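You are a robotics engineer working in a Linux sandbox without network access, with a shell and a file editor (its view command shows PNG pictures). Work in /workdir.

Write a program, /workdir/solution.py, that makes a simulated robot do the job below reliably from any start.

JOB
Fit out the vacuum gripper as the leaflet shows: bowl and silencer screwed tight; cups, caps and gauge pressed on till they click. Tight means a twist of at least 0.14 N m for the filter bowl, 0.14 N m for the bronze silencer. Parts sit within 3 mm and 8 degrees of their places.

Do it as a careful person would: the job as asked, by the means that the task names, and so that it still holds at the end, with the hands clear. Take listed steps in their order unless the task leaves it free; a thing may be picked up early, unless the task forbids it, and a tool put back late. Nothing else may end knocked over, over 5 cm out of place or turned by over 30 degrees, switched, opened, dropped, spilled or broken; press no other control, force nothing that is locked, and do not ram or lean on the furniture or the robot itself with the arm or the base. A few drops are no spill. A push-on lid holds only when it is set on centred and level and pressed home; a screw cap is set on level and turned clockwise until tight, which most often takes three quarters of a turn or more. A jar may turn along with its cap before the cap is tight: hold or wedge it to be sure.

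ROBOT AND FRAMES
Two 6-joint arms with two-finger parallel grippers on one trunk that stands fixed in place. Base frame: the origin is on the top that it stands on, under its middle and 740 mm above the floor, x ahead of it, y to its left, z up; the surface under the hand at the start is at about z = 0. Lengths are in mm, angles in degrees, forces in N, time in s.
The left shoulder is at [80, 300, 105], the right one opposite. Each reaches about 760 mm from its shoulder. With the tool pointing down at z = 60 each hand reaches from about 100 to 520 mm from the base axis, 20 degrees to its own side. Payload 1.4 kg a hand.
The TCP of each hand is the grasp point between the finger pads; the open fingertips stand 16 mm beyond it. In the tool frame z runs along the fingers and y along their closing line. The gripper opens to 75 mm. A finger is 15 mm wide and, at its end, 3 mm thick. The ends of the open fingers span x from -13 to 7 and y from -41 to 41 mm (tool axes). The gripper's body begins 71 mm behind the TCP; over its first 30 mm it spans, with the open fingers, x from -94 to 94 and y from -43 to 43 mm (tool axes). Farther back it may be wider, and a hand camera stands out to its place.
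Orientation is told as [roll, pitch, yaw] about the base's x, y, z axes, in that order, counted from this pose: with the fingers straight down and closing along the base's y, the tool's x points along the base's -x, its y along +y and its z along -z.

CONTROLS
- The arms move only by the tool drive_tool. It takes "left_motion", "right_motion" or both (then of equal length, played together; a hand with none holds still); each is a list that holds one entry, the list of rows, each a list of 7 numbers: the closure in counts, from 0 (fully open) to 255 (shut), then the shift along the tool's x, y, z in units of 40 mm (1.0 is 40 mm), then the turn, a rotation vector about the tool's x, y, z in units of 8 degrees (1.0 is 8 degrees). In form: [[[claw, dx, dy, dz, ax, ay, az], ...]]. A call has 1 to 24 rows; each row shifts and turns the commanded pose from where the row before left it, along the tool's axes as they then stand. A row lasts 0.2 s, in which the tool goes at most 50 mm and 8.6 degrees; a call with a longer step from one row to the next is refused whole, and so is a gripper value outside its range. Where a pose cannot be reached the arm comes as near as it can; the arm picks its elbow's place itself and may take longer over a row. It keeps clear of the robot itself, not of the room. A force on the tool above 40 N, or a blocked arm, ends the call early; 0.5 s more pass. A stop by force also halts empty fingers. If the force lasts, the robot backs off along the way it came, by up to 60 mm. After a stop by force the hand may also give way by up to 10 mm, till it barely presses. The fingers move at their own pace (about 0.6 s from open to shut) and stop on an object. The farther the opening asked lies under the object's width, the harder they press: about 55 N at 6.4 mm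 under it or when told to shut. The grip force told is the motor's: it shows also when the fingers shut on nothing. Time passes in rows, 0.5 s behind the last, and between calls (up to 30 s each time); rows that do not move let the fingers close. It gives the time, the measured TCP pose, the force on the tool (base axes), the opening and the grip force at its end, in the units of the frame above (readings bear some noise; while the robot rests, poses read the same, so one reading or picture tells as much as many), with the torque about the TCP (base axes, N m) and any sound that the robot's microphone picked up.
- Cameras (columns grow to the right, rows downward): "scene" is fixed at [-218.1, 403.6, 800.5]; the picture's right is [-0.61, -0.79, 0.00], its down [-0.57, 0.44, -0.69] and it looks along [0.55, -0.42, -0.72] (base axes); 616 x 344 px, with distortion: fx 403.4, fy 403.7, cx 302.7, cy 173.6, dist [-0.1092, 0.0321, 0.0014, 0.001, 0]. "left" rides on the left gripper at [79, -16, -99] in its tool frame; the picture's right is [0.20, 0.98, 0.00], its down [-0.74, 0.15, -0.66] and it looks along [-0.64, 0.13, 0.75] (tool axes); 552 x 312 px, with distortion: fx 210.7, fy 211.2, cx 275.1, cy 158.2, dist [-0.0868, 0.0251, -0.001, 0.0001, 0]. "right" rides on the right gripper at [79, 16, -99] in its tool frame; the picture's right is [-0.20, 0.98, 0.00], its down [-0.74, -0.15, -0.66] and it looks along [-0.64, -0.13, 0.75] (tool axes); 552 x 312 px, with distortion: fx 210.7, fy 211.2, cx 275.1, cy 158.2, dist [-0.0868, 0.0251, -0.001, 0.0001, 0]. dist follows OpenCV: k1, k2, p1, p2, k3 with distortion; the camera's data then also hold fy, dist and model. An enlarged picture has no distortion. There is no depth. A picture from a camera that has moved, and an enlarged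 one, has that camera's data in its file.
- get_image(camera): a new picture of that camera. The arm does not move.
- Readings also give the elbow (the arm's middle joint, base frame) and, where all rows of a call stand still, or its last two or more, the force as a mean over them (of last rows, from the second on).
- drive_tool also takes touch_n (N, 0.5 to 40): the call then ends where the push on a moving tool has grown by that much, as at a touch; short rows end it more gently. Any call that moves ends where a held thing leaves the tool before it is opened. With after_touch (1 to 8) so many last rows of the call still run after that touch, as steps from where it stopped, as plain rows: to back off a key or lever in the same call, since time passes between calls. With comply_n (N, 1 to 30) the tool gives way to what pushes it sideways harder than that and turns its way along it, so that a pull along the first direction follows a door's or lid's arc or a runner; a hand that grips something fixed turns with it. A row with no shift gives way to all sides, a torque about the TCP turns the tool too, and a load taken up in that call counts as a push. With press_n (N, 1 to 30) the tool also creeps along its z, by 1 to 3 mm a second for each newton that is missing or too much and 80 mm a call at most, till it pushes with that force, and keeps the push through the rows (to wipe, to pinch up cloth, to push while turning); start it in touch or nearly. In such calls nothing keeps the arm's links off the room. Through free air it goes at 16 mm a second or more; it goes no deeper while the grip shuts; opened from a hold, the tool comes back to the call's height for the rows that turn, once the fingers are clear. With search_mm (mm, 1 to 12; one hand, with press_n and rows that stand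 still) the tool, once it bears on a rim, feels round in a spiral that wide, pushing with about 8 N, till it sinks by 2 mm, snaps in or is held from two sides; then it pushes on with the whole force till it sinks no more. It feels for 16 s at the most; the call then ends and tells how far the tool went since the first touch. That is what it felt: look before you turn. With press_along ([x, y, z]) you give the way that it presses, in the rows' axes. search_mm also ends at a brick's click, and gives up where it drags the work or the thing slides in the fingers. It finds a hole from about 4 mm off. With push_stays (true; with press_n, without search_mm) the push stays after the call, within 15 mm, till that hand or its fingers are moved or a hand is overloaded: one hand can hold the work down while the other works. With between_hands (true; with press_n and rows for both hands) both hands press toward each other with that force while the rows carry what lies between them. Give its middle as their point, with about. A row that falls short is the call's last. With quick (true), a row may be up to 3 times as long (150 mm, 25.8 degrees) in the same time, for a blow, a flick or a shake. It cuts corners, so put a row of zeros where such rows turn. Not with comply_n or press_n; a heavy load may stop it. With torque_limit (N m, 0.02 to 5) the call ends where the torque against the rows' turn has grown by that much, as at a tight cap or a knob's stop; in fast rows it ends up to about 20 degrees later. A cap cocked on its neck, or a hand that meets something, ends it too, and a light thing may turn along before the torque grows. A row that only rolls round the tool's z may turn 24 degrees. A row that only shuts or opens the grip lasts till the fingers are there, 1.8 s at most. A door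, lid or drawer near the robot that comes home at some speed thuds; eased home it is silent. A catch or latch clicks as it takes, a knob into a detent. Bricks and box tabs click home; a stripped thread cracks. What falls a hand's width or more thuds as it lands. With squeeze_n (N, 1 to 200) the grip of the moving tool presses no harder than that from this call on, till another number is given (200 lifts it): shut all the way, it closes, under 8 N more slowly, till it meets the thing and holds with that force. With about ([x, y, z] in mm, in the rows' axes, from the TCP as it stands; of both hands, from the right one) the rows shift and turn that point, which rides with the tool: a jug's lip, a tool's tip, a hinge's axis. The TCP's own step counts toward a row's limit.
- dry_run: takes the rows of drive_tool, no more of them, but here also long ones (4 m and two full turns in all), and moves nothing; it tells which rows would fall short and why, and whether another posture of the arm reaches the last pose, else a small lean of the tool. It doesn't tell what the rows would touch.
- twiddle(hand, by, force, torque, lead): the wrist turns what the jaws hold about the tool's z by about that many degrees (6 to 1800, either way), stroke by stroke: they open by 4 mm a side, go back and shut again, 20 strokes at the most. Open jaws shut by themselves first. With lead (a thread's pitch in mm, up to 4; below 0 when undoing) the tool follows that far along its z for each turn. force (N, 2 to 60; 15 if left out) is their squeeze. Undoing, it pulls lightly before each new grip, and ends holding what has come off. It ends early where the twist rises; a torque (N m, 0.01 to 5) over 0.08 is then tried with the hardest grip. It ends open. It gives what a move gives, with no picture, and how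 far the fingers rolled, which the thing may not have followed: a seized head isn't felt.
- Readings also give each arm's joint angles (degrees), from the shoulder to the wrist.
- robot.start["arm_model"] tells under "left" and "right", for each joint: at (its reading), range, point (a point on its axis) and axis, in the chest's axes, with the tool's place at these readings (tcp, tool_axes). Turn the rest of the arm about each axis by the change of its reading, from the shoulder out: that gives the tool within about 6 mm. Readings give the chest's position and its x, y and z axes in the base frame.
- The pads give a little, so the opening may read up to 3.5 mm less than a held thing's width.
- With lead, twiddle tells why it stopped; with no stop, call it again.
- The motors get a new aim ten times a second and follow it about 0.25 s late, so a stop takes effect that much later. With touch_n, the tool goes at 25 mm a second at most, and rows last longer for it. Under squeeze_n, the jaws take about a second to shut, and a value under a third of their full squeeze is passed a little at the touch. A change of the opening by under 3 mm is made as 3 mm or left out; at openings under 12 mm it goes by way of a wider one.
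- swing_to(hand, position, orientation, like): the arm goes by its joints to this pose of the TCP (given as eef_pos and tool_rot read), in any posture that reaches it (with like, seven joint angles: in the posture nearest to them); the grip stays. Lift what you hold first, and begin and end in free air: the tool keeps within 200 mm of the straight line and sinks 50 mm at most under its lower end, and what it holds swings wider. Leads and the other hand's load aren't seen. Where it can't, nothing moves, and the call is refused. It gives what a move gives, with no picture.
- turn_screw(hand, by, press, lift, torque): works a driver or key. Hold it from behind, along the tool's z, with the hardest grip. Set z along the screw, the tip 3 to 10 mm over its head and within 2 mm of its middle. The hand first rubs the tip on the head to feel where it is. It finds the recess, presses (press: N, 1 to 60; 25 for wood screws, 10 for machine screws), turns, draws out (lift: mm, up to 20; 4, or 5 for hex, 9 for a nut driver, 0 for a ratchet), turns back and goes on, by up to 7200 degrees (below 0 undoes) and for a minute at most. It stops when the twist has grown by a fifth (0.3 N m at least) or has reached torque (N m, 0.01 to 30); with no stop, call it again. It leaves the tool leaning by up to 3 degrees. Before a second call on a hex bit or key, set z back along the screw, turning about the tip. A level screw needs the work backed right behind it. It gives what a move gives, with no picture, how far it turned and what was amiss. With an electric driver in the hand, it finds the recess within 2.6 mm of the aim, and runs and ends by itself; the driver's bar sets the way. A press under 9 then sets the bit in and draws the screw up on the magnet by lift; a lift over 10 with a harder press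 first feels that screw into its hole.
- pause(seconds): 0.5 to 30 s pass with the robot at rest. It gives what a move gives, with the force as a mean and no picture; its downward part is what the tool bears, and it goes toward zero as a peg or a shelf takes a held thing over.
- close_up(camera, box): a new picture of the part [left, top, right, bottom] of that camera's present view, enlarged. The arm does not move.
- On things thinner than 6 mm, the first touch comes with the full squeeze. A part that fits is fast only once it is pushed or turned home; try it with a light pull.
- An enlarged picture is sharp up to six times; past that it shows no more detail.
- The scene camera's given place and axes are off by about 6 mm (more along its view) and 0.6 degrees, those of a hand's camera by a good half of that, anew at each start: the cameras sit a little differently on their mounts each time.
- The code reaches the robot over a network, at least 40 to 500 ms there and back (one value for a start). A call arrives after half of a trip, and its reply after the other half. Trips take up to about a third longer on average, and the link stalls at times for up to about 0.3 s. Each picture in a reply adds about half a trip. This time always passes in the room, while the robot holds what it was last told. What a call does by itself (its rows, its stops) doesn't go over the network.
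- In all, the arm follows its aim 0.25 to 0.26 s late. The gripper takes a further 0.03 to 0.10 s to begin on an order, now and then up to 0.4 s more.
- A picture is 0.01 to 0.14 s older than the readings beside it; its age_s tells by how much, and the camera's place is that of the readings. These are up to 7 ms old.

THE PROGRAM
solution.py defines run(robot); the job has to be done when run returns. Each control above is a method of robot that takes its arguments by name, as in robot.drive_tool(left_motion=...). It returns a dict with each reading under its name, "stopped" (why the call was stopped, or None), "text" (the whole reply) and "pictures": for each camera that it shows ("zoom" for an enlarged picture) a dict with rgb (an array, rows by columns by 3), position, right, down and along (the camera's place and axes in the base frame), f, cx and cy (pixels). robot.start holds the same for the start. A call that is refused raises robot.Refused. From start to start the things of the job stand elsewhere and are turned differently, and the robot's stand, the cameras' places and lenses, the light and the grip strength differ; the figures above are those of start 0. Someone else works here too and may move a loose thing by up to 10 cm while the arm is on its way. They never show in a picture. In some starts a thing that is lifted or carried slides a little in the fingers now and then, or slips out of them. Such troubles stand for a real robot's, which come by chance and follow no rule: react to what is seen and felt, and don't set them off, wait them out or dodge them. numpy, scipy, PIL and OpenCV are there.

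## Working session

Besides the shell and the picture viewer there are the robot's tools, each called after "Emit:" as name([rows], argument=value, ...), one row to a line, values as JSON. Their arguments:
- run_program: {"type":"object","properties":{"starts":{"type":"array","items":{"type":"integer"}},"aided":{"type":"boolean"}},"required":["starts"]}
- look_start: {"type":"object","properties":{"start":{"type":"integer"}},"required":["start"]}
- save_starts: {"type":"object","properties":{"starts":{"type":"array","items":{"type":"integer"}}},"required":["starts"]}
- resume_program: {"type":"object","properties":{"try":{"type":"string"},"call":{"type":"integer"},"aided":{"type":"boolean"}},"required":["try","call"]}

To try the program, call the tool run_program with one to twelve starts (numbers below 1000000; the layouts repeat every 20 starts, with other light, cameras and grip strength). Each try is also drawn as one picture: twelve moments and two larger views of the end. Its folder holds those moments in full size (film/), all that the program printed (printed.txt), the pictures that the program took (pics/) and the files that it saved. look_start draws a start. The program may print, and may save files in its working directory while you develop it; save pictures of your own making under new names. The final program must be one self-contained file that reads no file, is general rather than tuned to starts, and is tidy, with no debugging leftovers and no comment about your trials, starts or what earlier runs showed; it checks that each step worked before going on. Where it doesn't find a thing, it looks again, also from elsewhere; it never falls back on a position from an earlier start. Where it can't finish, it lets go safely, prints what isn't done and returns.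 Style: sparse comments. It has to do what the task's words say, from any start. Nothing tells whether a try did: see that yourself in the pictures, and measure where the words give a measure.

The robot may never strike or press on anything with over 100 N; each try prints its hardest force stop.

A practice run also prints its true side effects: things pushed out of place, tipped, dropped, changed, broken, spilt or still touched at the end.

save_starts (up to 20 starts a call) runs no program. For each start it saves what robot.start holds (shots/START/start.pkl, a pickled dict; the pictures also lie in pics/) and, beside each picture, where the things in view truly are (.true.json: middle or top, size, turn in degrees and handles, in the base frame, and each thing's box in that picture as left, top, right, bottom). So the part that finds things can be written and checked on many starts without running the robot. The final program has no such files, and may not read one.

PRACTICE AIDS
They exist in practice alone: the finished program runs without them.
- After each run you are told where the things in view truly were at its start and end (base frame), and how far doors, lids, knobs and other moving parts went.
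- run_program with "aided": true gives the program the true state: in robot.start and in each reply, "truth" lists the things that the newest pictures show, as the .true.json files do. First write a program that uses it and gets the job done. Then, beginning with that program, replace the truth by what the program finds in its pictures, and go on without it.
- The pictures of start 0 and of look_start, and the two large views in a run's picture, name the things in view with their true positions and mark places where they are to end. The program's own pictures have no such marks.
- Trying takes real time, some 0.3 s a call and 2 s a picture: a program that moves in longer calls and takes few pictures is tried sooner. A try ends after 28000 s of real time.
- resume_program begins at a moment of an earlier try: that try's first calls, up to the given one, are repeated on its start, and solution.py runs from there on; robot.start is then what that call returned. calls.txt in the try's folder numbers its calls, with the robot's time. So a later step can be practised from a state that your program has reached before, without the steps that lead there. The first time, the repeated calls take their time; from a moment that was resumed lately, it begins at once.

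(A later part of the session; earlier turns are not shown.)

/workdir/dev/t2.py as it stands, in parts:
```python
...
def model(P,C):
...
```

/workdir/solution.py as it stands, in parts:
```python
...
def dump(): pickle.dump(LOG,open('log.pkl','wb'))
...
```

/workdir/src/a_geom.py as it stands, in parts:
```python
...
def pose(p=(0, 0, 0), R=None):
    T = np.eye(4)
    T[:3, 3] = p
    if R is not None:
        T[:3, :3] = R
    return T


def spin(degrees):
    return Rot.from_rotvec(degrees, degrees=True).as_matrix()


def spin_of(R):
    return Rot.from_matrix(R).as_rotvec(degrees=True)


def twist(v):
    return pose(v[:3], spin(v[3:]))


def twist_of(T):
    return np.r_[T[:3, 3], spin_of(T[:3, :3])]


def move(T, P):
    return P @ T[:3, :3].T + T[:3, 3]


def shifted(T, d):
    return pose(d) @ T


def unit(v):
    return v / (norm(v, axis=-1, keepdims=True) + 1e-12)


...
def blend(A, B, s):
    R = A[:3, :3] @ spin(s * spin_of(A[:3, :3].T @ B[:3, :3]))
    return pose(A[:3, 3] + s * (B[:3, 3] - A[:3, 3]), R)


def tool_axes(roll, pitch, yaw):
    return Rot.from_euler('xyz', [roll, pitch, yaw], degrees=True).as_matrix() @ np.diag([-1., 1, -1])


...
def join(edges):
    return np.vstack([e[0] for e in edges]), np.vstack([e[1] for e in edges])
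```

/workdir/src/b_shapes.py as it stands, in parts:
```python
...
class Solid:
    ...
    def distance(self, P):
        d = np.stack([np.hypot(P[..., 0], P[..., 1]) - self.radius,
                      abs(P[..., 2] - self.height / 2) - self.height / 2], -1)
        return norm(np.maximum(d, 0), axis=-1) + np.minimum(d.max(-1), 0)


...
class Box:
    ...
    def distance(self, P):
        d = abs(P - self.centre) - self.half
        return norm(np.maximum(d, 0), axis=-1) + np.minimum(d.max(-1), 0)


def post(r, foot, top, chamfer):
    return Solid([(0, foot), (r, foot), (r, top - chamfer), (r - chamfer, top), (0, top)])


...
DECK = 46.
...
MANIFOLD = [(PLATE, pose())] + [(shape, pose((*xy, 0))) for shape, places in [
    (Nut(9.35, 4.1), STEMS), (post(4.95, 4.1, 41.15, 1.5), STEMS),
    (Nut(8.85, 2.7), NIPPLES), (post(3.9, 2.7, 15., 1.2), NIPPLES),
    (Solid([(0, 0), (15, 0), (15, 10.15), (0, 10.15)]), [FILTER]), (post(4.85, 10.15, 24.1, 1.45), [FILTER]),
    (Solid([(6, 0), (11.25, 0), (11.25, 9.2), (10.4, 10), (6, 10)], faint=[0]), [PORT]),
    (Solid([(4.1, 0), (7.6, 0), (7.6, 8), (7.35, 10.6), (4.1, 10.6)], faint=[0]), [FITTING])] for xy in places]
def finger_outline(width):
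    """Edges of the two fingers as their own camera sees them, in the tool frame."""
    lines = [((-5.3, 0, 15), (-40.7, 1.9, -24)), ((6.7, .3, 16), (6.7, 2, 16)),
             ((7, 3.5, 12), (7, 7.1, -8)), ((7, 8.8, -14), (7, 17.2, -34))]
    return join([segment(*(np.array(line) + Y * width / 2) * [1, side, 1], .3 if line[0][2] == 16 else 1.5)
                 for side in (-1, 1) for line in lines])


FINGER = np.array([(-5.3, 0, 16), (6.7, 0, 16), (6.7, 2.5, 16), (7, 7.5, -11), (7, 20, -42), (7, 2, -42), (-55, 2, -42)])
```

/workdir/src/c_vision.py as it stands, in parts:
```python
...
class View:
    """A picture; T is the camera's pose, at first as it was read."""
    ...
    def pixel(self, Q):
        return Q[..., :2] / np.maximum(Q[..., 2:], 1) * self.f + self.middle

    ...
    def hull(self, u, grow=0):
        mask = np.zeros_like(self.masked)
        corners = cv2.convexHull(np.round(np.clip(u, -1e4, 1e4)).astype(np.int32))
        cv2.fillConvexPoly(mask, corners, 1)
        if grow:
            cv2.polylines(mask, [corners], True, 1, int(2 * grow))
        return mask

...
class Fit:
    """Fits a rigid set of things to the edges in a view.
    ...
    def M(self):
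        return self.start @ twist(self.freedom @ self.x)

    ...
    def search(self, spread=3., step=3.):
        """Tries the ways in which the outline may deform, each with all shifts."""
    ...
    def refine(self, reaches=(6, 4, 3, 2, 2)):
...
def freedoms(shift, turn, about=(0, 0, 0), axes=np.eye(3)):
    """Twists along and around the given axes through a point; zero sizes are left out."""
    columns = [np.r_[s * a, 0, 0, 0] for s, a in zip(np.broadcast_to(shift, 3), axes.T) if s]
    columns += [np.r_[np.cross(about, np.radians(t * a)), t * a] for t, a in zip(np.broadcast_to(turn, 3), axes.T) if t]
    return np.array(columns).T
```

View /workdir/pics/a.png

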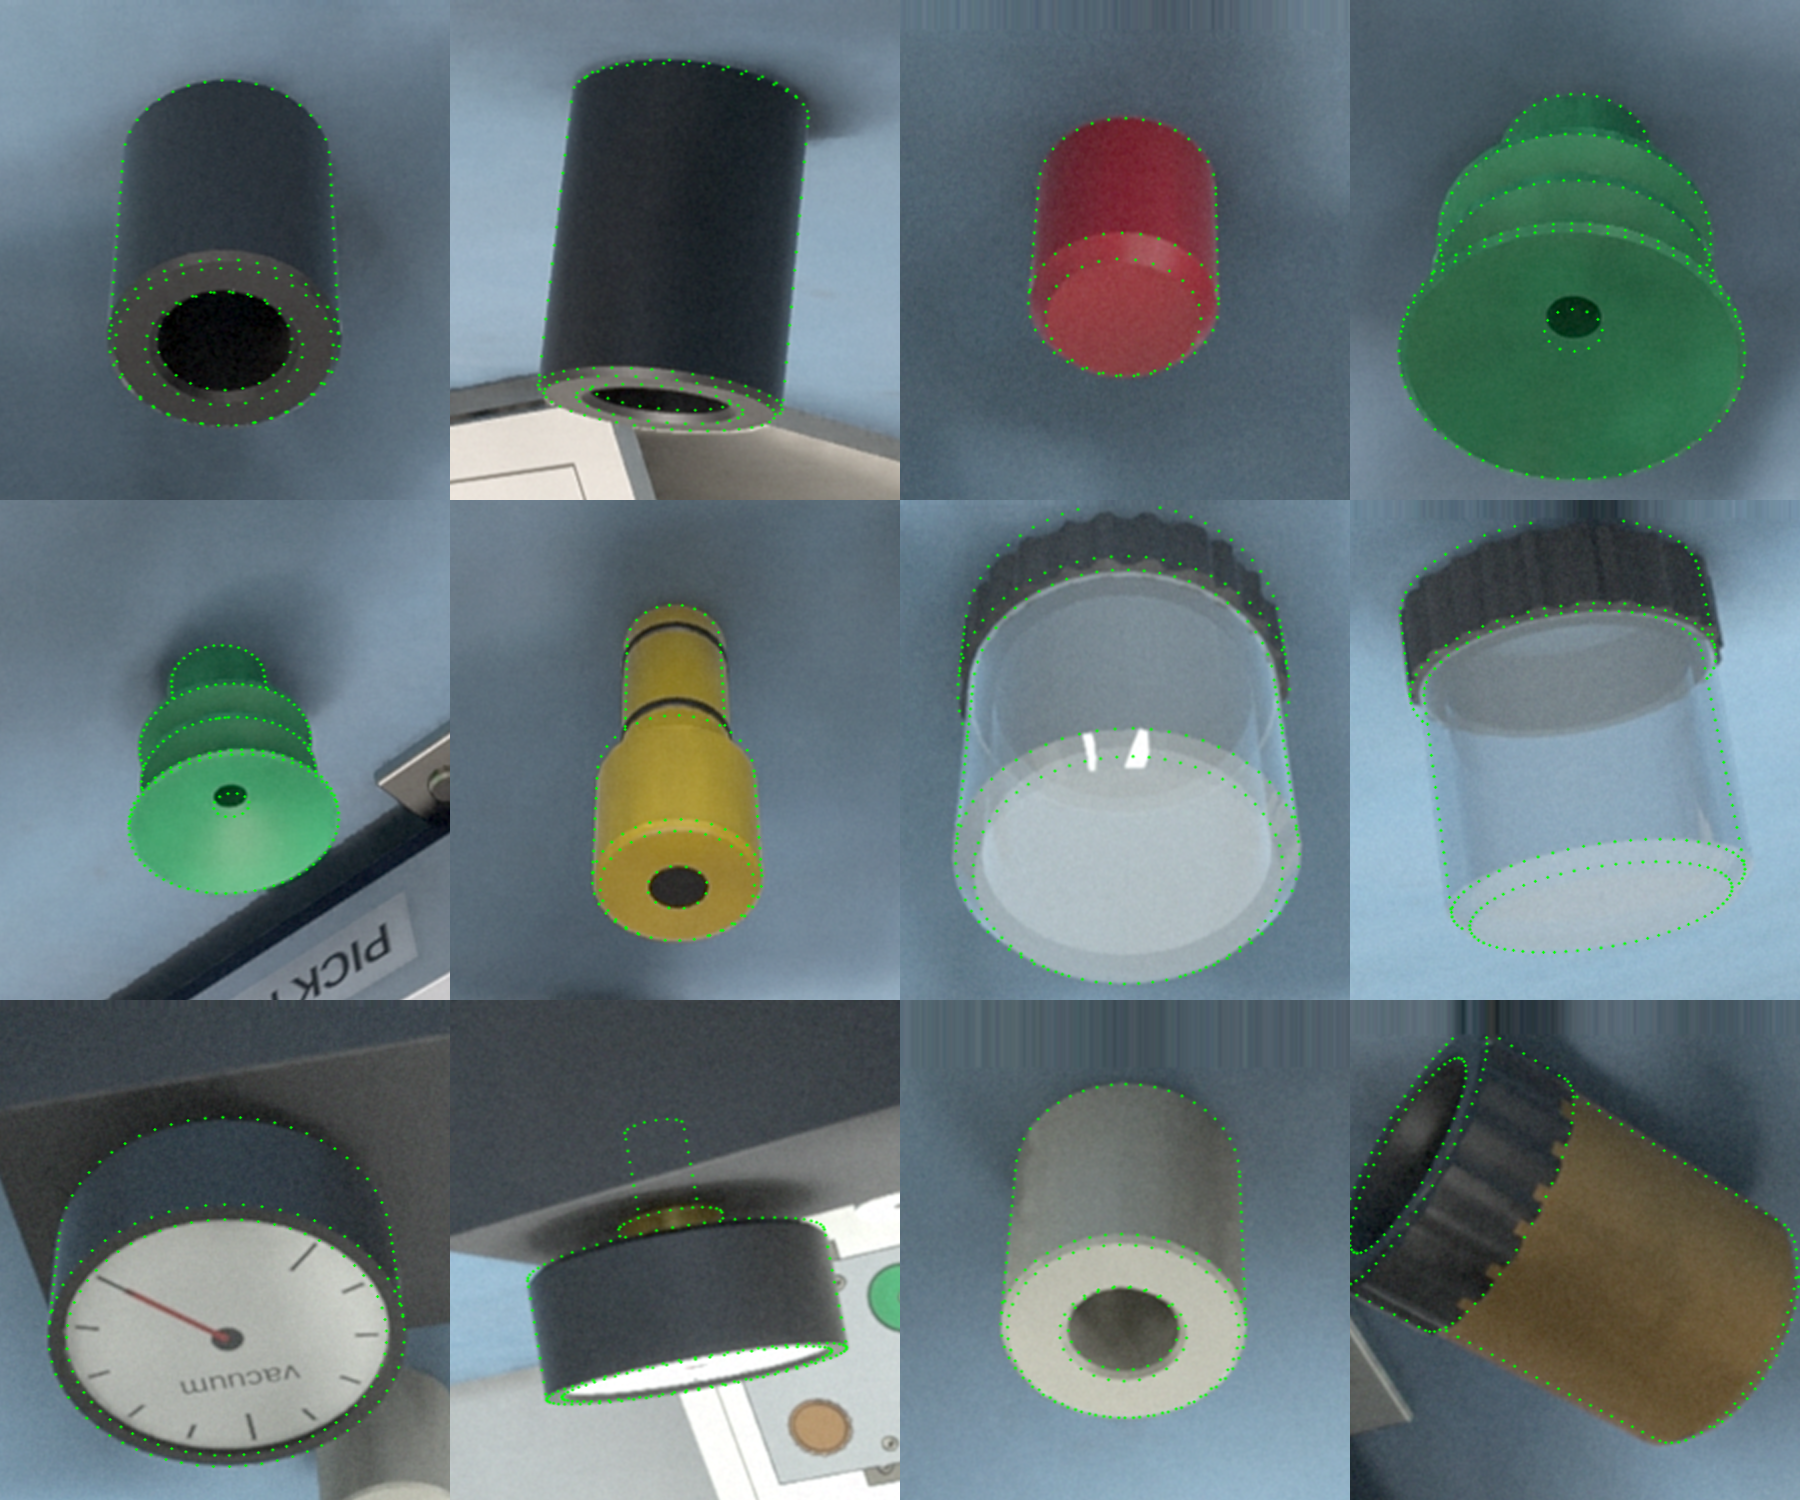

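```bash
cd /workdir; cat > src/d_arm.py <<'E'
# ---------------------------------------------------------------- arms

class Trouble(Exception):
    pass


def hand_points(width):
    """Points on the outside of fingers, gripper body, wrist and camera, in the tool frame."""
    points = []
    for z, back, thick in [(16, -6, 3), (8, -12, 4.5), (0, -19, 6), (-11, -30, 8), (-22, -41, 13),
                           (-33, -54, 18), (-42, -75, 24), (-50, -97, 31), (-65, -97, 31)]:
        points += [(x, side * (width / 2 + t), z) for x in np.linspace(back, 7, 2 + int((7 - back) / 14))
                   for t in (0, thick) for side in (-1, 1)]
    points += [(x, y, z) for x in (-95, -60, -25, 10) for y in (-48, -16, 16, 48) for z in (-60, -90)]
    points += [(-44 + 33 * np.cos(t), 33 * np.sin(t), z) for t in np.arange(6) * np.pi / 3 for z in (-130, -180, -230)]
    points += [(x, y, z) for x, z in [(30, -112), (55, -108), (70, -104), (87, -89), (101, -106), (84, -122)]
               for y in (-30, 0, 30)]
    return np.array(points, float)


def clearance(tools, points, things):
    """Least distance of the points, carried by each tool pose, from the table and the things."""
    P = points @ tools[:, :3, :3].transpose(0, 2, 1) + tools[:, None, :3, 3]
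    least = P[..., 2].min(1) + 8
    for shape, T in things:
        near = norm(tools[:, :3, 3] - move(T, shape.centre), axis=1) < shape.bound + 270
        if near.any():
            least[near] = np.minimum(least[near], shape.distance(move(inv(T), P[near])).min(1))
    return least


class Chain:
    """Kinematics of one arm, for many postures at once."""

    def __init__(self, model, chest):
        used = [0, 1, 3, 4, 5, 6]
        self.rest, self.limits = np.array(model['at'])[used], np.array(model['range'])[used]
        self.points, self.axes = np.array(model['point'])[used] + chest, unit(np.array(model['axis'])[used])
        self.tool = pose(np.array(model['tcp']) + chest, Rot.from_matrix(np.array(model['tool_axes']).T).as_matrix())
        self.base = self.points[0] * [1, 1, 0]

    def forward(self, q):
        q = np.atleast_2d(q)
        T = np.tile(np.eye(4), (len(q), 1, 1))
        points, axes = [], []
        for point, axis, turn in zip(self.points, self.axes, (q - self.rest).T):
            points.append(T[:, :3, :3] @ point + T[:, :3, 3])
            axes.append(T[:, :3, :3] @ axis)
            step = np.tile(np.eye(4), (len(q), 1, 1))
            step[:, :3, :3] = spin(turn[:, None] * axis)
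            step[:, :3, 3] = point - step[:, :3, :3] @ point
            T = T @ step
        T = T @ self.tool
        axes, points = np.stack(axes, 1), np.stack(points, 1)
        return T, np.concatenate([np.cross(axes, T[:, None, :3, 3] - points), axes], 2).transpose(0, 2, 1)

    def inverse(self, T):
        """Postures for the tool poses, and the degrees they keep from the joints' ends."""
        T = np.reshape(T, (-1, 4, 4))
        q = np.tile(self.rest, (len(T), 1))
        wrist = T[:, :3, 3] + T[:, :3, :3] @ [-44, 0, -165] - self.base
        heading = np.degrees(np.arctan2(wrist[:, 1], wrist[:, 0]))
        q[:, 0] = heading * self.axes[0, 2]
        rest = self.forward(q)[0][:, :3, :3].transpose(0, 2, 1) @ T[:, :3, :3]
        roll = np.degrees(np.arctan2(rest[:, 1, 0] - rest[:, 0, 1], rest[:, 0, 0] + rest[:, 1, 1]))
        q[:, 5] += roll * np.sign(self.axes[5] @ self.tool[:3, 2])
        weight = np.array([1, 1, 1, 200, 200, 200])
        for _ in range(25):
            now, J = self.forward(q)
            turn = np.radians(spin_of(T[:, :3, :3] @ now[:, :3, :3].transpose(0, 2, 1)))
            error = np.c_[T[:, :3, 3] - now[:, :3, 3], turn] * weight
            if abs(error).max() < .01:
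                break
            Jt = (J * weight[:, None]).transpose(0, 2, 1)
            step = np.degrees(np.linalg.solve(Jt @ Jt.transpose(0, 2, 1) + 30 * np.eye(6), Jt @ error[..., None])[..., 0])
            q += step / np.maximum(abs(step).max(1, keepdims=True) / 20, 1)
        margin = np.minimum(q - self.limits[:, 0], self.limits[:, 1] - q).min(1)
        margin = np.minimum(margin, q[:, 2] - 2)
        return q, np.where(abs(error).max(1) < .5, margin, -90)


class Calibration:
    """What the readings get wrong, learnt from pictures.

    The state holds the manifold's place (x, y, yaw) and, for each arm, six joint offsets,
    the sag of three joints and the six errors of the camera's mount.
    """
    SLOTS = {'left': slice(3, 18), 'right': slice(18, 33)}

    def __init__(self):
        self.x = np.r_[0, 0, 0, 2 * ([0] * 6 + [.4, .9, .7] + [0] * 6)].astype(float)
        self.cov = np.diag(np.r_[12, 12, 1.5, 2 * ([1.2, 1.2, 1.5, 2.5, 2.5, 2.5] + [.4] * 3 + [3.5] * 3 + [.25] * 3)] ** 2)

    def manifold(self, x=None):
        x = self.x if x is None else x
        return pose((x[0], x[1], DECK), spin(Z * x[2]))

    def slopes(self, misfit, x):
        here = misfit(x)
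        return here, np.array([misfit(x + e) - here for e in np.eye(len(x)) * 1e-3]).T * 1e3

    def update(self, misfit, noise):
        x = self.x
        for _ in range(2):
            here, H = self.slopes(misfit, x)
            gain = self.cov @ H.T @ inv(H @ self.cov @ H.T + noise)
            x = self.x - gain @ (here + H @ (self.x - x))
        self.x, self.cov = x, self.cov - gain @ H @ self.cov


class Arm:
    def __init__(self, robot, side, calibration):
        self.robot, self.side, self.calibration = robot, side, calibration
        self.chain = Chain(robot.start['arm_model'][side], np.array(robot.start['chest position']))
        self.opening = 75.
        self.take(robot.start)
        self.nominal_mount = inv(self.read) @ View(robot.start['pictures'][side]).T

    def take(self, reply):
        self.reply = reply
        self.read = pose(reply[self.side + '_eef_pos'], tool_axes(*reply[self.side + '_tool_rot']))
        self.q = self.chain.inverse(self.read)[0][0]
        self.width = reply[self.side + '_width']
        self.force = np.array(reply[self.side + '_wrist_force'])
        return reply

    def errors(self, x):
        return (self.calibration.x if x is None else x)[Calibration.SLOTS[self.side]]

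    def joint_errors(self, q, x=None):
        e = self.errors(x)
        T, J = self.chain.forward(q)
        hand = T[:, :3, :3] @ [-44, 0, -130]
        lever = -(J[:, 2] + np.cross(J[:, 3:], hand[..., None], axis=1)[:, 2]) / 300
        return e[:6] + lever * np.r_[0, e[6:9], 0, 0]

    def true_tools(self, q, x=None):
        return self.chain.forward(q + self.joint_errors(q, x))[0]

    def tool(self, x=None):
        return self.true_tools(self.q, x)[0]

    def mount(self, x=None):
        return self.nominal_mount @ twist(self.errors(x)[9:])

    def postures(self, tools):
        """Joint readings that put the true tool at these poses, and their margins."""
        true, margin = self.chain.inverse(tools)
        q = true - self.joint_errors(true - self.joint_errors(true))
        room = np.minimum(q - self.chain.limits[:, 0], self.chain.limits[:, 1] - q).min(1)
        return q, np.where(margin > -90, room, -90)

    def look(self, zoom, point=None):
        """A picture around a point of the tool frame, with the fingers masked."""
        whole = self.robot.start['pictures'][self.side]
        size = np.array(np.shape(whole['rgb'])[1::-1])
        Q = move(inv(self.mount()), Z * 16. if point is None else point)
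        half = size / 2 / zoom
        middle = np.clip(Q[:2] / max(Q[2], 1) * whole['f'] + [whole['cx'], whole['cy']], half, size - half)
        box = [int(round(v)) for v in (*(middle - half), *(middle + half))]
        view = View(self.robot.close_up(camera=self.side, box=box)['pictures']['zoom'])
        view.T = self.tool() @ self.mount()
        for side in (-1, 1):
            finger = (FINGER + Y * self.width / 2) * [1, side, 1]
            view.masked |= view.hull(view.pixel(move(inv(self.mount()), finger)), view.f / 130)
        return view

    def rows(self, reads):
        claw = float(np.clip(255 * (1 - self.opening / 75), 0, 255))
        steps = [twist_of(inv(a) @ b) for a, b in zip([self.chain.forward(self.q)[0][0], *reads], reads)]
        return [[claw, *map(float, step / [40, 40, 40, 8, 8, 8])] for step in steps]

    def drive(self, rows, **options):
        """Plays the rows; True if all of them were done."""
        for i in range(0, len(rows), 24):
            reply = self.take(self.robot.drive_tool(**{self.side + '_motion': [rows[i:i + 24]]}, **options))
            if reply['stopped'] or 'out of reach' in reply['text']:
                return False
        return True

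    def wait(self, rows=1, **options):
        return self.drive(self.rows(self.chain.forward(np.tile(self.q, (rows, 1)))[0]), **options)

    def spread(self, opening, **options):
        self.opening = opening
        return self.wait(**options)

    def line(self, goal, step=12., turn=4., **options):
        start, end = self.chain.forward(np.vstack([self.q, self.postures(goal)[0]]))[0]
        way = twist_of(inv(start) @ end)
        n = int(max(norm(way[:3]) / step, norm(way[3:]) / turn)) + 1
        return self.drive(self.rows([blend(start, end, (i + 1) / n) for i in range(n)]), **options)

    def settle(self, goal, within=.8, tries=4):
        for _ in range(tries):
            error = twist_of(inv(self.tool()) @ goal)
            if norm(error[:3]) < within and norm(error[3:]) < .8:
                break
            if not self.line(goal, 6., 2.):
                return False
        return True

    def rise(self, height, step=12.):
        """Straight up, leaning the tool where the wrist would not allow that."""
        self.line(self.true_tools(self.raised(self.q, height))[0], step)

    def raised(self, q, height):
        T = shifted(self.true_tools(q)[0], Z * height)
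        outward = unit((T[:3, 3] - self.chain.base) * [1, 1, 0])
        leaned = [pose(T[:3, 3], spin(np.cross(outward, Z) * lean) @ T[:3, :3]) for lean in range(0, 50, 3)]
        postures, margin = self.postures(np.array(leaned))
        return postures[np.argmax(margin > 2)] if margin.max() > 2 else q

    def path(self, corners, pace):
        """Postures along straight lines in joint space, a row's length apart and eased at both ends."""
        dense = np.vstack([np.linspace(a, b, 40) for a, b in zip(corners, corners[1:])])
        T = self.chain.forward(dense)[0]
        turns = norm(spin_of(T[:-1, :3, :3].transpose(0, 2, 1) @ T[1:, :3, :3]), axis=1)
        length = np.r_[0, np.cumsum(np.maximum(norm(np.diff(T[:, :3, 3], axis=0), axis=1) / pace, turns / 7.5) + 1e-6)]
        n = int(length[-1]) + 3
        steps = np.minimum(1, np.minimum(np.arange(1, n + 1) / 2, np.arange(n, 0, -1) / 3))
        at = np.cumsum(steps) / steps.sum() * length[-1]
        return np.array([np.interp(at, length, joint) for joint in dense.T]).T

    def allowed(self, postures):
        some = postures[np.linspace(0, len(postures) - 1, min(24, len(postures))).round().astype(int)]
        reply = self.robot.dry_run(**{self.side + '_motion': [self.rows(self.chain.forward(some)[0])]})
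        return 'would fall short' not in reply['text']

    def route(self, goal, points, things, pace=32.):
        """A way through free air to the goal posture, or None."""
        ends = clearance(self.true_tools(np.array([self.q, goal])), points, things).min()
        heights = (0, 30, 60, 100, 140)
        ups, downs = ([self.raised(q, h) if h else q for h in heights] for q in (self.q, goal))
        high = np.r_[(self.q[0] + goal[0]) / 2, 5, 75, 70, 90, (self.q[5] + goal[5]) / 2]
        ways = [[ups[i], downs[j]] for i, j in sorted(np.ndindex(5, 5), key=sum)]
        ways += [[up, high, down] for up, down in zip(ups, downs)]
        ways += [[up, np.r_[up[0], high[1:5], up[5]], np.r_[down[0], high[1:5], down[5]], down] for up, down in zip(ups, downs)]
        for wanted in (25, 12):
            for way in ways:
                corners = [self.q, *way, goal]
                tools = self.true_tools(self.path(corners, 10.))
                from_ends = np.minimum(norm(tools[:, :3, 3] - tools[0, :3, 3], axis=1), norm(tools[:, :3, 3] - tools[-1, :3, 3], axis=1))
                if (clearance(tools, points, things) > np.minimum(wanted, min(ends, 12) - 3 + from_ends / 5)).all():
                    path = self.path(corners, pace)
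                    if self.allowed(path):
                        return path
        return None

    def follow(self, path):
        return self.drive(self.rows(self.chain.forward(path)[0]))


E
cat > dev/head.py <<'E'
import pickle, time, traceback
np.set_printoptions(suppress=True,linewidth=200,precision=1)
class Spy:
    def __init__(s,r): s.r=r; s.start=r.start; s.Refused=r.Refused; s.log=[]; s.n=0; s.truth=r.start.get('truth'); s.pics=0
    def __getattr__(s,name):
        f=getattr(s.r,name)
        def call(**k):
            r=f(**k); s.n+=1; s.pics+=len(r['pictures'])
            if r.get('truth'): s.truth=r['truth']
            s.log.append((name,k,{a:b for a,b in r.items() if a!='pictures'},s.pics))
            x=[l for l in r['text'].split('\n') if l and not l.startswith(('left_','right_','chest','time_s','left joints','right joints','truth')) and name not in('close_up','dry_run')]
            if x: print(f'      [{s.n}] {name}:',' | '.join(x)[:420])
            return r
        return call
E
cat > dev/x1.py <<'E'
def aim(arm,target,roll,tilt,dist):
    d=np.array(target)-arm.chain.base;R=tool_axes(0,-tilt,np.degrees(np.arctan2(d[1],d[0]))+roll)
    return pose(np.array(target)+R@unit(arm.mount()[:3,3])*dist,R)
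def see(arm,cal,zoom,search=True):
    v=arm.look(zoom);M=inv(v.T)@cal.manifold()
    mis=lambda x,M=M:twist_of(inv(M)@inv(arm.tool(x)@arm.mount(x))@cal.manifold(x))
    H=cal.slopes(mis,cal.x)[1];S=H@cal.cov@H.T+freedoms(1.5,.3,inv(M)[:3,3])@freedoms(1.5,.3,inv(M)[:3,3]).T
    f=Fit(v,MANIFOLD,M,np.linalg.cholesky(S)).search().refine()
    print(arm.side,'see',round(f.share,2),f.count,'cam err',twist_of(f.M@inv(M))*10)
    if f.share>.55 and f.count>150:
        N=freedoms(.5,.12,inv(f.M)[:3,3]);cal.update(lambda x:mis(x,f.M),N@N.T+9*f.freedom@inv(f.information)@f.freedom.T)
        return v,f
    return v,None
class Fingers:
    centre,bound=Z*0,0
    def __init__(s,w): s.w=w
    def edges(s,eye): return finger_outline(s.w)
    def holds(s,P): return np.zeros(P.shape[:-1],bool)
def fingers(arm,cal):
    v=arm.look(2,Z*2.);v.masked[:]=0;M=inv(arm.mount())
    f=Fit(v,[(Fingers(arm.width),pose())],M,freedoms(3.5,.25,arm.mount()[:3,3])).search().refine()
    print('fingers',f.share,f.count,twist_of(M@inv(f.M)))
    N=freedoms(.4,.1);cal.update(lambda x:twist_of(arm.mount(x)@f.M),N@N.T+4*f.freedom@inv(f.information)@f.freedom.T)
def go(arm,T,things,pts=None):
    q,m=arm.postures(T)
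    if m[0]<2: return False
    p=arm.route(q[0],hand_points(arm.opening) if pts is None else pts,things)
    if p is None: print('no route'); return False
    return arm.follow(p)
def world(cal,truth):
    W=cal.manifold();th=[(s,W@T) for s,T in MANIFOLD]+[(post(42,0,200,1),pose((60,y,0))) for y in(-300,300)]+[(post(45,0,600,1),pose())]
    for t in truth:
        c,s=t['centre'],t['size']
        if 'leaflet' in t['name']: continue
        if 'stand' in t['name']: th.append((Box((-50,-22,0),(50,22,34)),pose((c[0],c[1],0),spin(Z*t['yaw']))))
        else: th.append((post(max(s[0],s[2] if t['tilt'] else 0)/2,0,t['foot_top_z'][1],1),pose((c[0],c[1],0))))
    th.append((Box((0,-210,0),(10,210,320)),pose((502,-62,0),spin(Z*3)@spin(Y*30))))
    return th
def startup(robot):
    cal=Calibration();cal.x[:3]=(333,50,1);arms={h:Arm(robot,h,cal) for h in('left','right')}
    truth=robot.start['truth'];truth=truth['things'] if isinstance(truth,dict) else truth
    for h,arm in arms.items():
        sg=1 if h=='left' else -1
        for k,(xy,roll,tilt) in enumerate([((0,40*sg),0,15),((0,60*sg),-60*sg,10),((0,50*sg),50*sg,10)]):
            go(arm,aim(arm,move(cal.manifold(),np.array([*xy,0.])),roll,tilt,110),world(cal,truth))
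            if k==0: fingers(arm,cal)
            see(arm,cal,1.4)
        park(arm,cal,truth)
    print(cal.x)
    return cal,arms,truth
def park(arm,cal,truth):
    p=arm.route(np.array([-45,-5,88,72,90,0.]),hand_points(arm.opening),world(cal,truth));arm.follow(p)
E
cat > dev/x2.py <<'E'
def run(robot):
    robot=Spy(robot);data=[]
    cal,arms,truth=startup(robot)
    print(robot.dry_run(left_motion=[[[0,0,0,.1,0,0,0]]]))
    for box in ([0,0,616,344],[150,60,460,233]): robot.close_up(camera='scene',box=box)
    for h,items in (('left',[('sleeve',(437,208,13)),('cup',(231,125,18)),('cartridge',(156,-20,22))]),('right',[('cap',(399,-114,9)),('silencer',(235,-59,16)),('gauge',(389,-232,45)),('bowl',(348,-344,22)),('element',(460,-208,13))])):
        arm=arms[h]
        for k,c in items:
            for roll,tilt in [(-100,0),(-50,12),(0,0),(0,25),(50,12),(100,0)]:
                th=world(cal,truth)
                for dist in (50,70,90,110,130):
                    T=aim(arm,c,roll,tilt,dist)
                    if clearance(T[None],hand_points(75),th)[0]>14: break
                else: continue
                if not go(arm,T,th): continue
                v,f=see(arm,cal,1.2)
                v2=arm.look(5 if k in('cap','sleeve','element') else 4,move(inv(arm.tool()),np.array(c,float)))
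                data.append(dict(kind=k,side=h,c=c,q=arm.q,pic=robot.pics,man=None if f is None else (f.M,f.count),T=arm.tool()@arm.mount(),W=cal.manifold()))
        park(arm,cal,truth)
    print(cal.x)
    for d in data: a=arms[d['side']];d['T2']=a.true_tools(d['q'])[0]@a.mount();d['W2']=cal.manifold()
    pickle.dump((data,robot.log),open('log.pkl','wb'))
E
cat src/a_geom.py src/b_shapes.py src/c_vision.py src/d_arm.py dev/head.py dev/x1.py dev/x2.py > solution.py; python3 -c "exec(open('solution.py').read())"
```

```text
(no output)
```

Emit:
run_program(starts=[21], aided=true)

```text
start 21: the program ran to its end; ended at 241 s after 209 calls; force stops 0; side effects: none; picture: runs/008_start21/film.png
truly, at the start (base frame, mm): spacer sleeve middle [233.0, 211.0, 13.0], turned 140.0 degrees; spacer sleeve middle [182.0, 367.0, 13.0], turned -157.0 degrees; spacer sleeve middle [437.0, 208.0, 13.0], turned 122.0 degrees; spacer sleeve middle [283.0, 347.0, 13.0], turned 105.0 degrees; filter element middle [460.0, -208.0, 13.0], turned -16.0 degrees; ejector cartridge middle [156.0, -20.0, 22.0], turned 21.0 degrees; suction cup middle [114.0, 137.0, 18.0], turned -69.0 degrees; suction cup middle [231.0, 125.0, 18.0], turned -64.0 degrees; suction cup middle [154.0, 48.0, 18.0], turned -55.0 degrees; suction cup middle [420.0, 398.0, 18.0], turned 128.0 degrees; blanking cap middle [216.0, -213.0, 9.0], turned 96.0 degrees; blanking cap middle [399.0, -114.0, 9.0], turned -21.0 degrees; filter bowl middle [348.0, -344.0, 22.0], turned -116.0 degrees; bronze silencer middle [235.0, -59.0, 16.0], turned 123.0 degrees; vacuum gauge middle [389.0, -232.0, 38.0], turned -81.0 degrees; parts stand middle [385.0, -207.0, 17.0], turned -81.0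 degrees
truly, at the end (base frame, mm): spacer sleeve middle [233.0, 211.0, 13.0], turned 140.0 degrees; spacer sleeve middle [182.0, 367.0, 13.0], turned -157.0 degrees; spacer sleeve middle [437.0, 208.0, 13.0], turned 122.0 degrees; spacer sleeve middle [283.0, 347.0, 13.0], turned 105.0 degrees; filter element middle [460.0, -208.0, 13.0], turned -16.0 degrees; ejector cartridge middle [156.0, -20.0, 22.0], turned 21.0 degrees; suction cup middle [114.0, 137.0, 18.0], turned -69.0 degrees; suction cup middle [231.0, 125.0, 18.0], turned -64.0 degrees; suction cup middle [154.0, 48.0, 18.0], turned -55.0 degrees; suction cup middle [420.0, 398.0, 18.0], turned 128.0 degrees; blanking cap middle [216.0, -213.0, 9.0], turned 96.0 degrees; blanking cap middle [399.0, -114.0, 9.0], turned -21.0 degrees; filter bowl middle [348.0, -344.0, 22.0], turned -116.0 degrees; bronze silencer middle [235.0, -59.0, 16.0], turned 123.0 degrees; vacuum gauge middle [389.0, -232.0, 38.0], turned -81.0 degrees; parts stand middle [385.0, -207.0, 17.0], turned -81.0 degrees
8.4 -13.   -9.4  -4.   -1.8   1.7]
left see 0.84 652 cam err [ 7.2 -8.6 -3.2 -0.7 -1.1 -3.7]
left see 0.62 430 cam err [-8.8  2.9 -1.9 -1.9 -0.1  1. ]
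left see 0.83 738 cam err [-1.6  2.9  1.6  2.1  0.1 -2.1]
left see 0.67 684 cam err [-6.9 10.8  1.2  0.3 -0.9 -2.6]
left see 0.7 470 cam err [-8.4 10.7 -6.3  1.5  2.6 -0.6]
left see 0.88 57 cam err [ 23.5  18.3 -12.4  -3.5   1.2   3.1]
left see 0.89 231 cam err [ -4.   10.9 -14.   -5.3   2.5  -0.6]
left see 0.65 428 cam err [ -9.   13.2 -26.7  -2.1  -2.4  -0.6]
left see 0.74 394 cam err [-1.4  5.3 -4.9 -3.  -1.6 -1.8]
no route
right see 0.87 501 cam err [  7.1 -32.1 -11.3  -2.   -1.6  -2.8]
right see 0.81 514 cam err [ 4.   0.8 -2.7  1.6 -0.5 -2.5]
right see 0.76 534 cam err [-10.3   3.7   6.2   3.7  -1.    1. ]
right see 0.78 575 cam err [ 5.8 -2.3  6.1  2.3 -1.3  1.5]
right see 0.42 380 cam err [ -1.8 -16.1   8.   -0.    0.4   3.3]
right see 0.74 534 cam err [ -1.2 -10.2   6.8  -0.2   1.8   1.8]
right see 0.63 353 cam err [  2.5   4.8 -13.2   1.3   1.4   0.4]
right see 0.64 648 cam err [ 3.8  7.4 -7.  -0.8  2.1  1.3]
right see 0.64 328 cam err [-10.4  -5.5  -1.8  -2.   -0.7   0.3]
right see 0.81 696 cam err [ 3.  -2.6  4.8 -1.  -0.3  2.4]
right see 0.72 421 cam err [-3.4 -5.8 11.3 -2.3  1.3  2.2]
right see 0.82 901 cam err [-5.2 -5.7 -6.8 -1.5  1.5 -1. ]
right see 0 0 cam err [-18.  -24.5 -49.    5.6  -5.5   0.3]
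right see 0 0 cam err [-71.6 -69.6  -1.5   4.1  -4.3  -8.5]
right see 0.91 168 cam err [-1.6 -7.9 13.7  5.1 -1.5  1.4]
right see 0.86 142 cam err [ -2.2 -17.5  13.4   3.7  -1.7   1.1]
right see 0.28 247 cam err [ -3.8 -17.2  11.6  -0.8  -0.2  -0.4]
right see 0.76 398 cam err [-9.1 -8.7 16.1  1.7  4.4  2. ]
right see 0 0 cam err [ 0.  0.  0.  0. -0.  0.]
right see 0 0 cam err [ 0.  0. -0. -0. -0. -0.]
right see 0 0 cam err [ 0.  0.  0.  0. -0.  0.]
right see 0 0 cam err [ 0.  0. -0. -0. -0.  0.]
right see 0.59 405 cam err [-10.1  -8.7   0.2   4.6  -1.1   1.5]
right see 0.98 42 cam err [ 3.7 -8.9  4.8  3.2  1.5  0.8]
right see 0 0 cam err [ 6.6 31.5 32.5 -3.4  2.6 -1.6]
right see 0 0 cam err [-35.9  19.9  28.9  -2.4  -2.2  -1.4]
right see 0.86 178 cam err [-9.4 -1.1  9.   3.  -0.2  0.7]
right see 0.46 479 cam err [-2.7 -8.7  5.8  1.8 -0.3  1.9]
right see 0.67 260 cam err [-1.6 -8.9  7.3  0.5  1.2  1.3]
[334.2  55.9   0.9  -0.7   0.3  -0.5   1.4   0.7  -2.3  -0.1   0.6   0.7  -1.4   2.6   1.3  -0.1   0.2   0.1   0.8  -0.4  -0.3  -1.5  -1.    1.1   0.2   0.7   0.7   2.1   0.6   6.5  -0.   -0.1   0.1]
```

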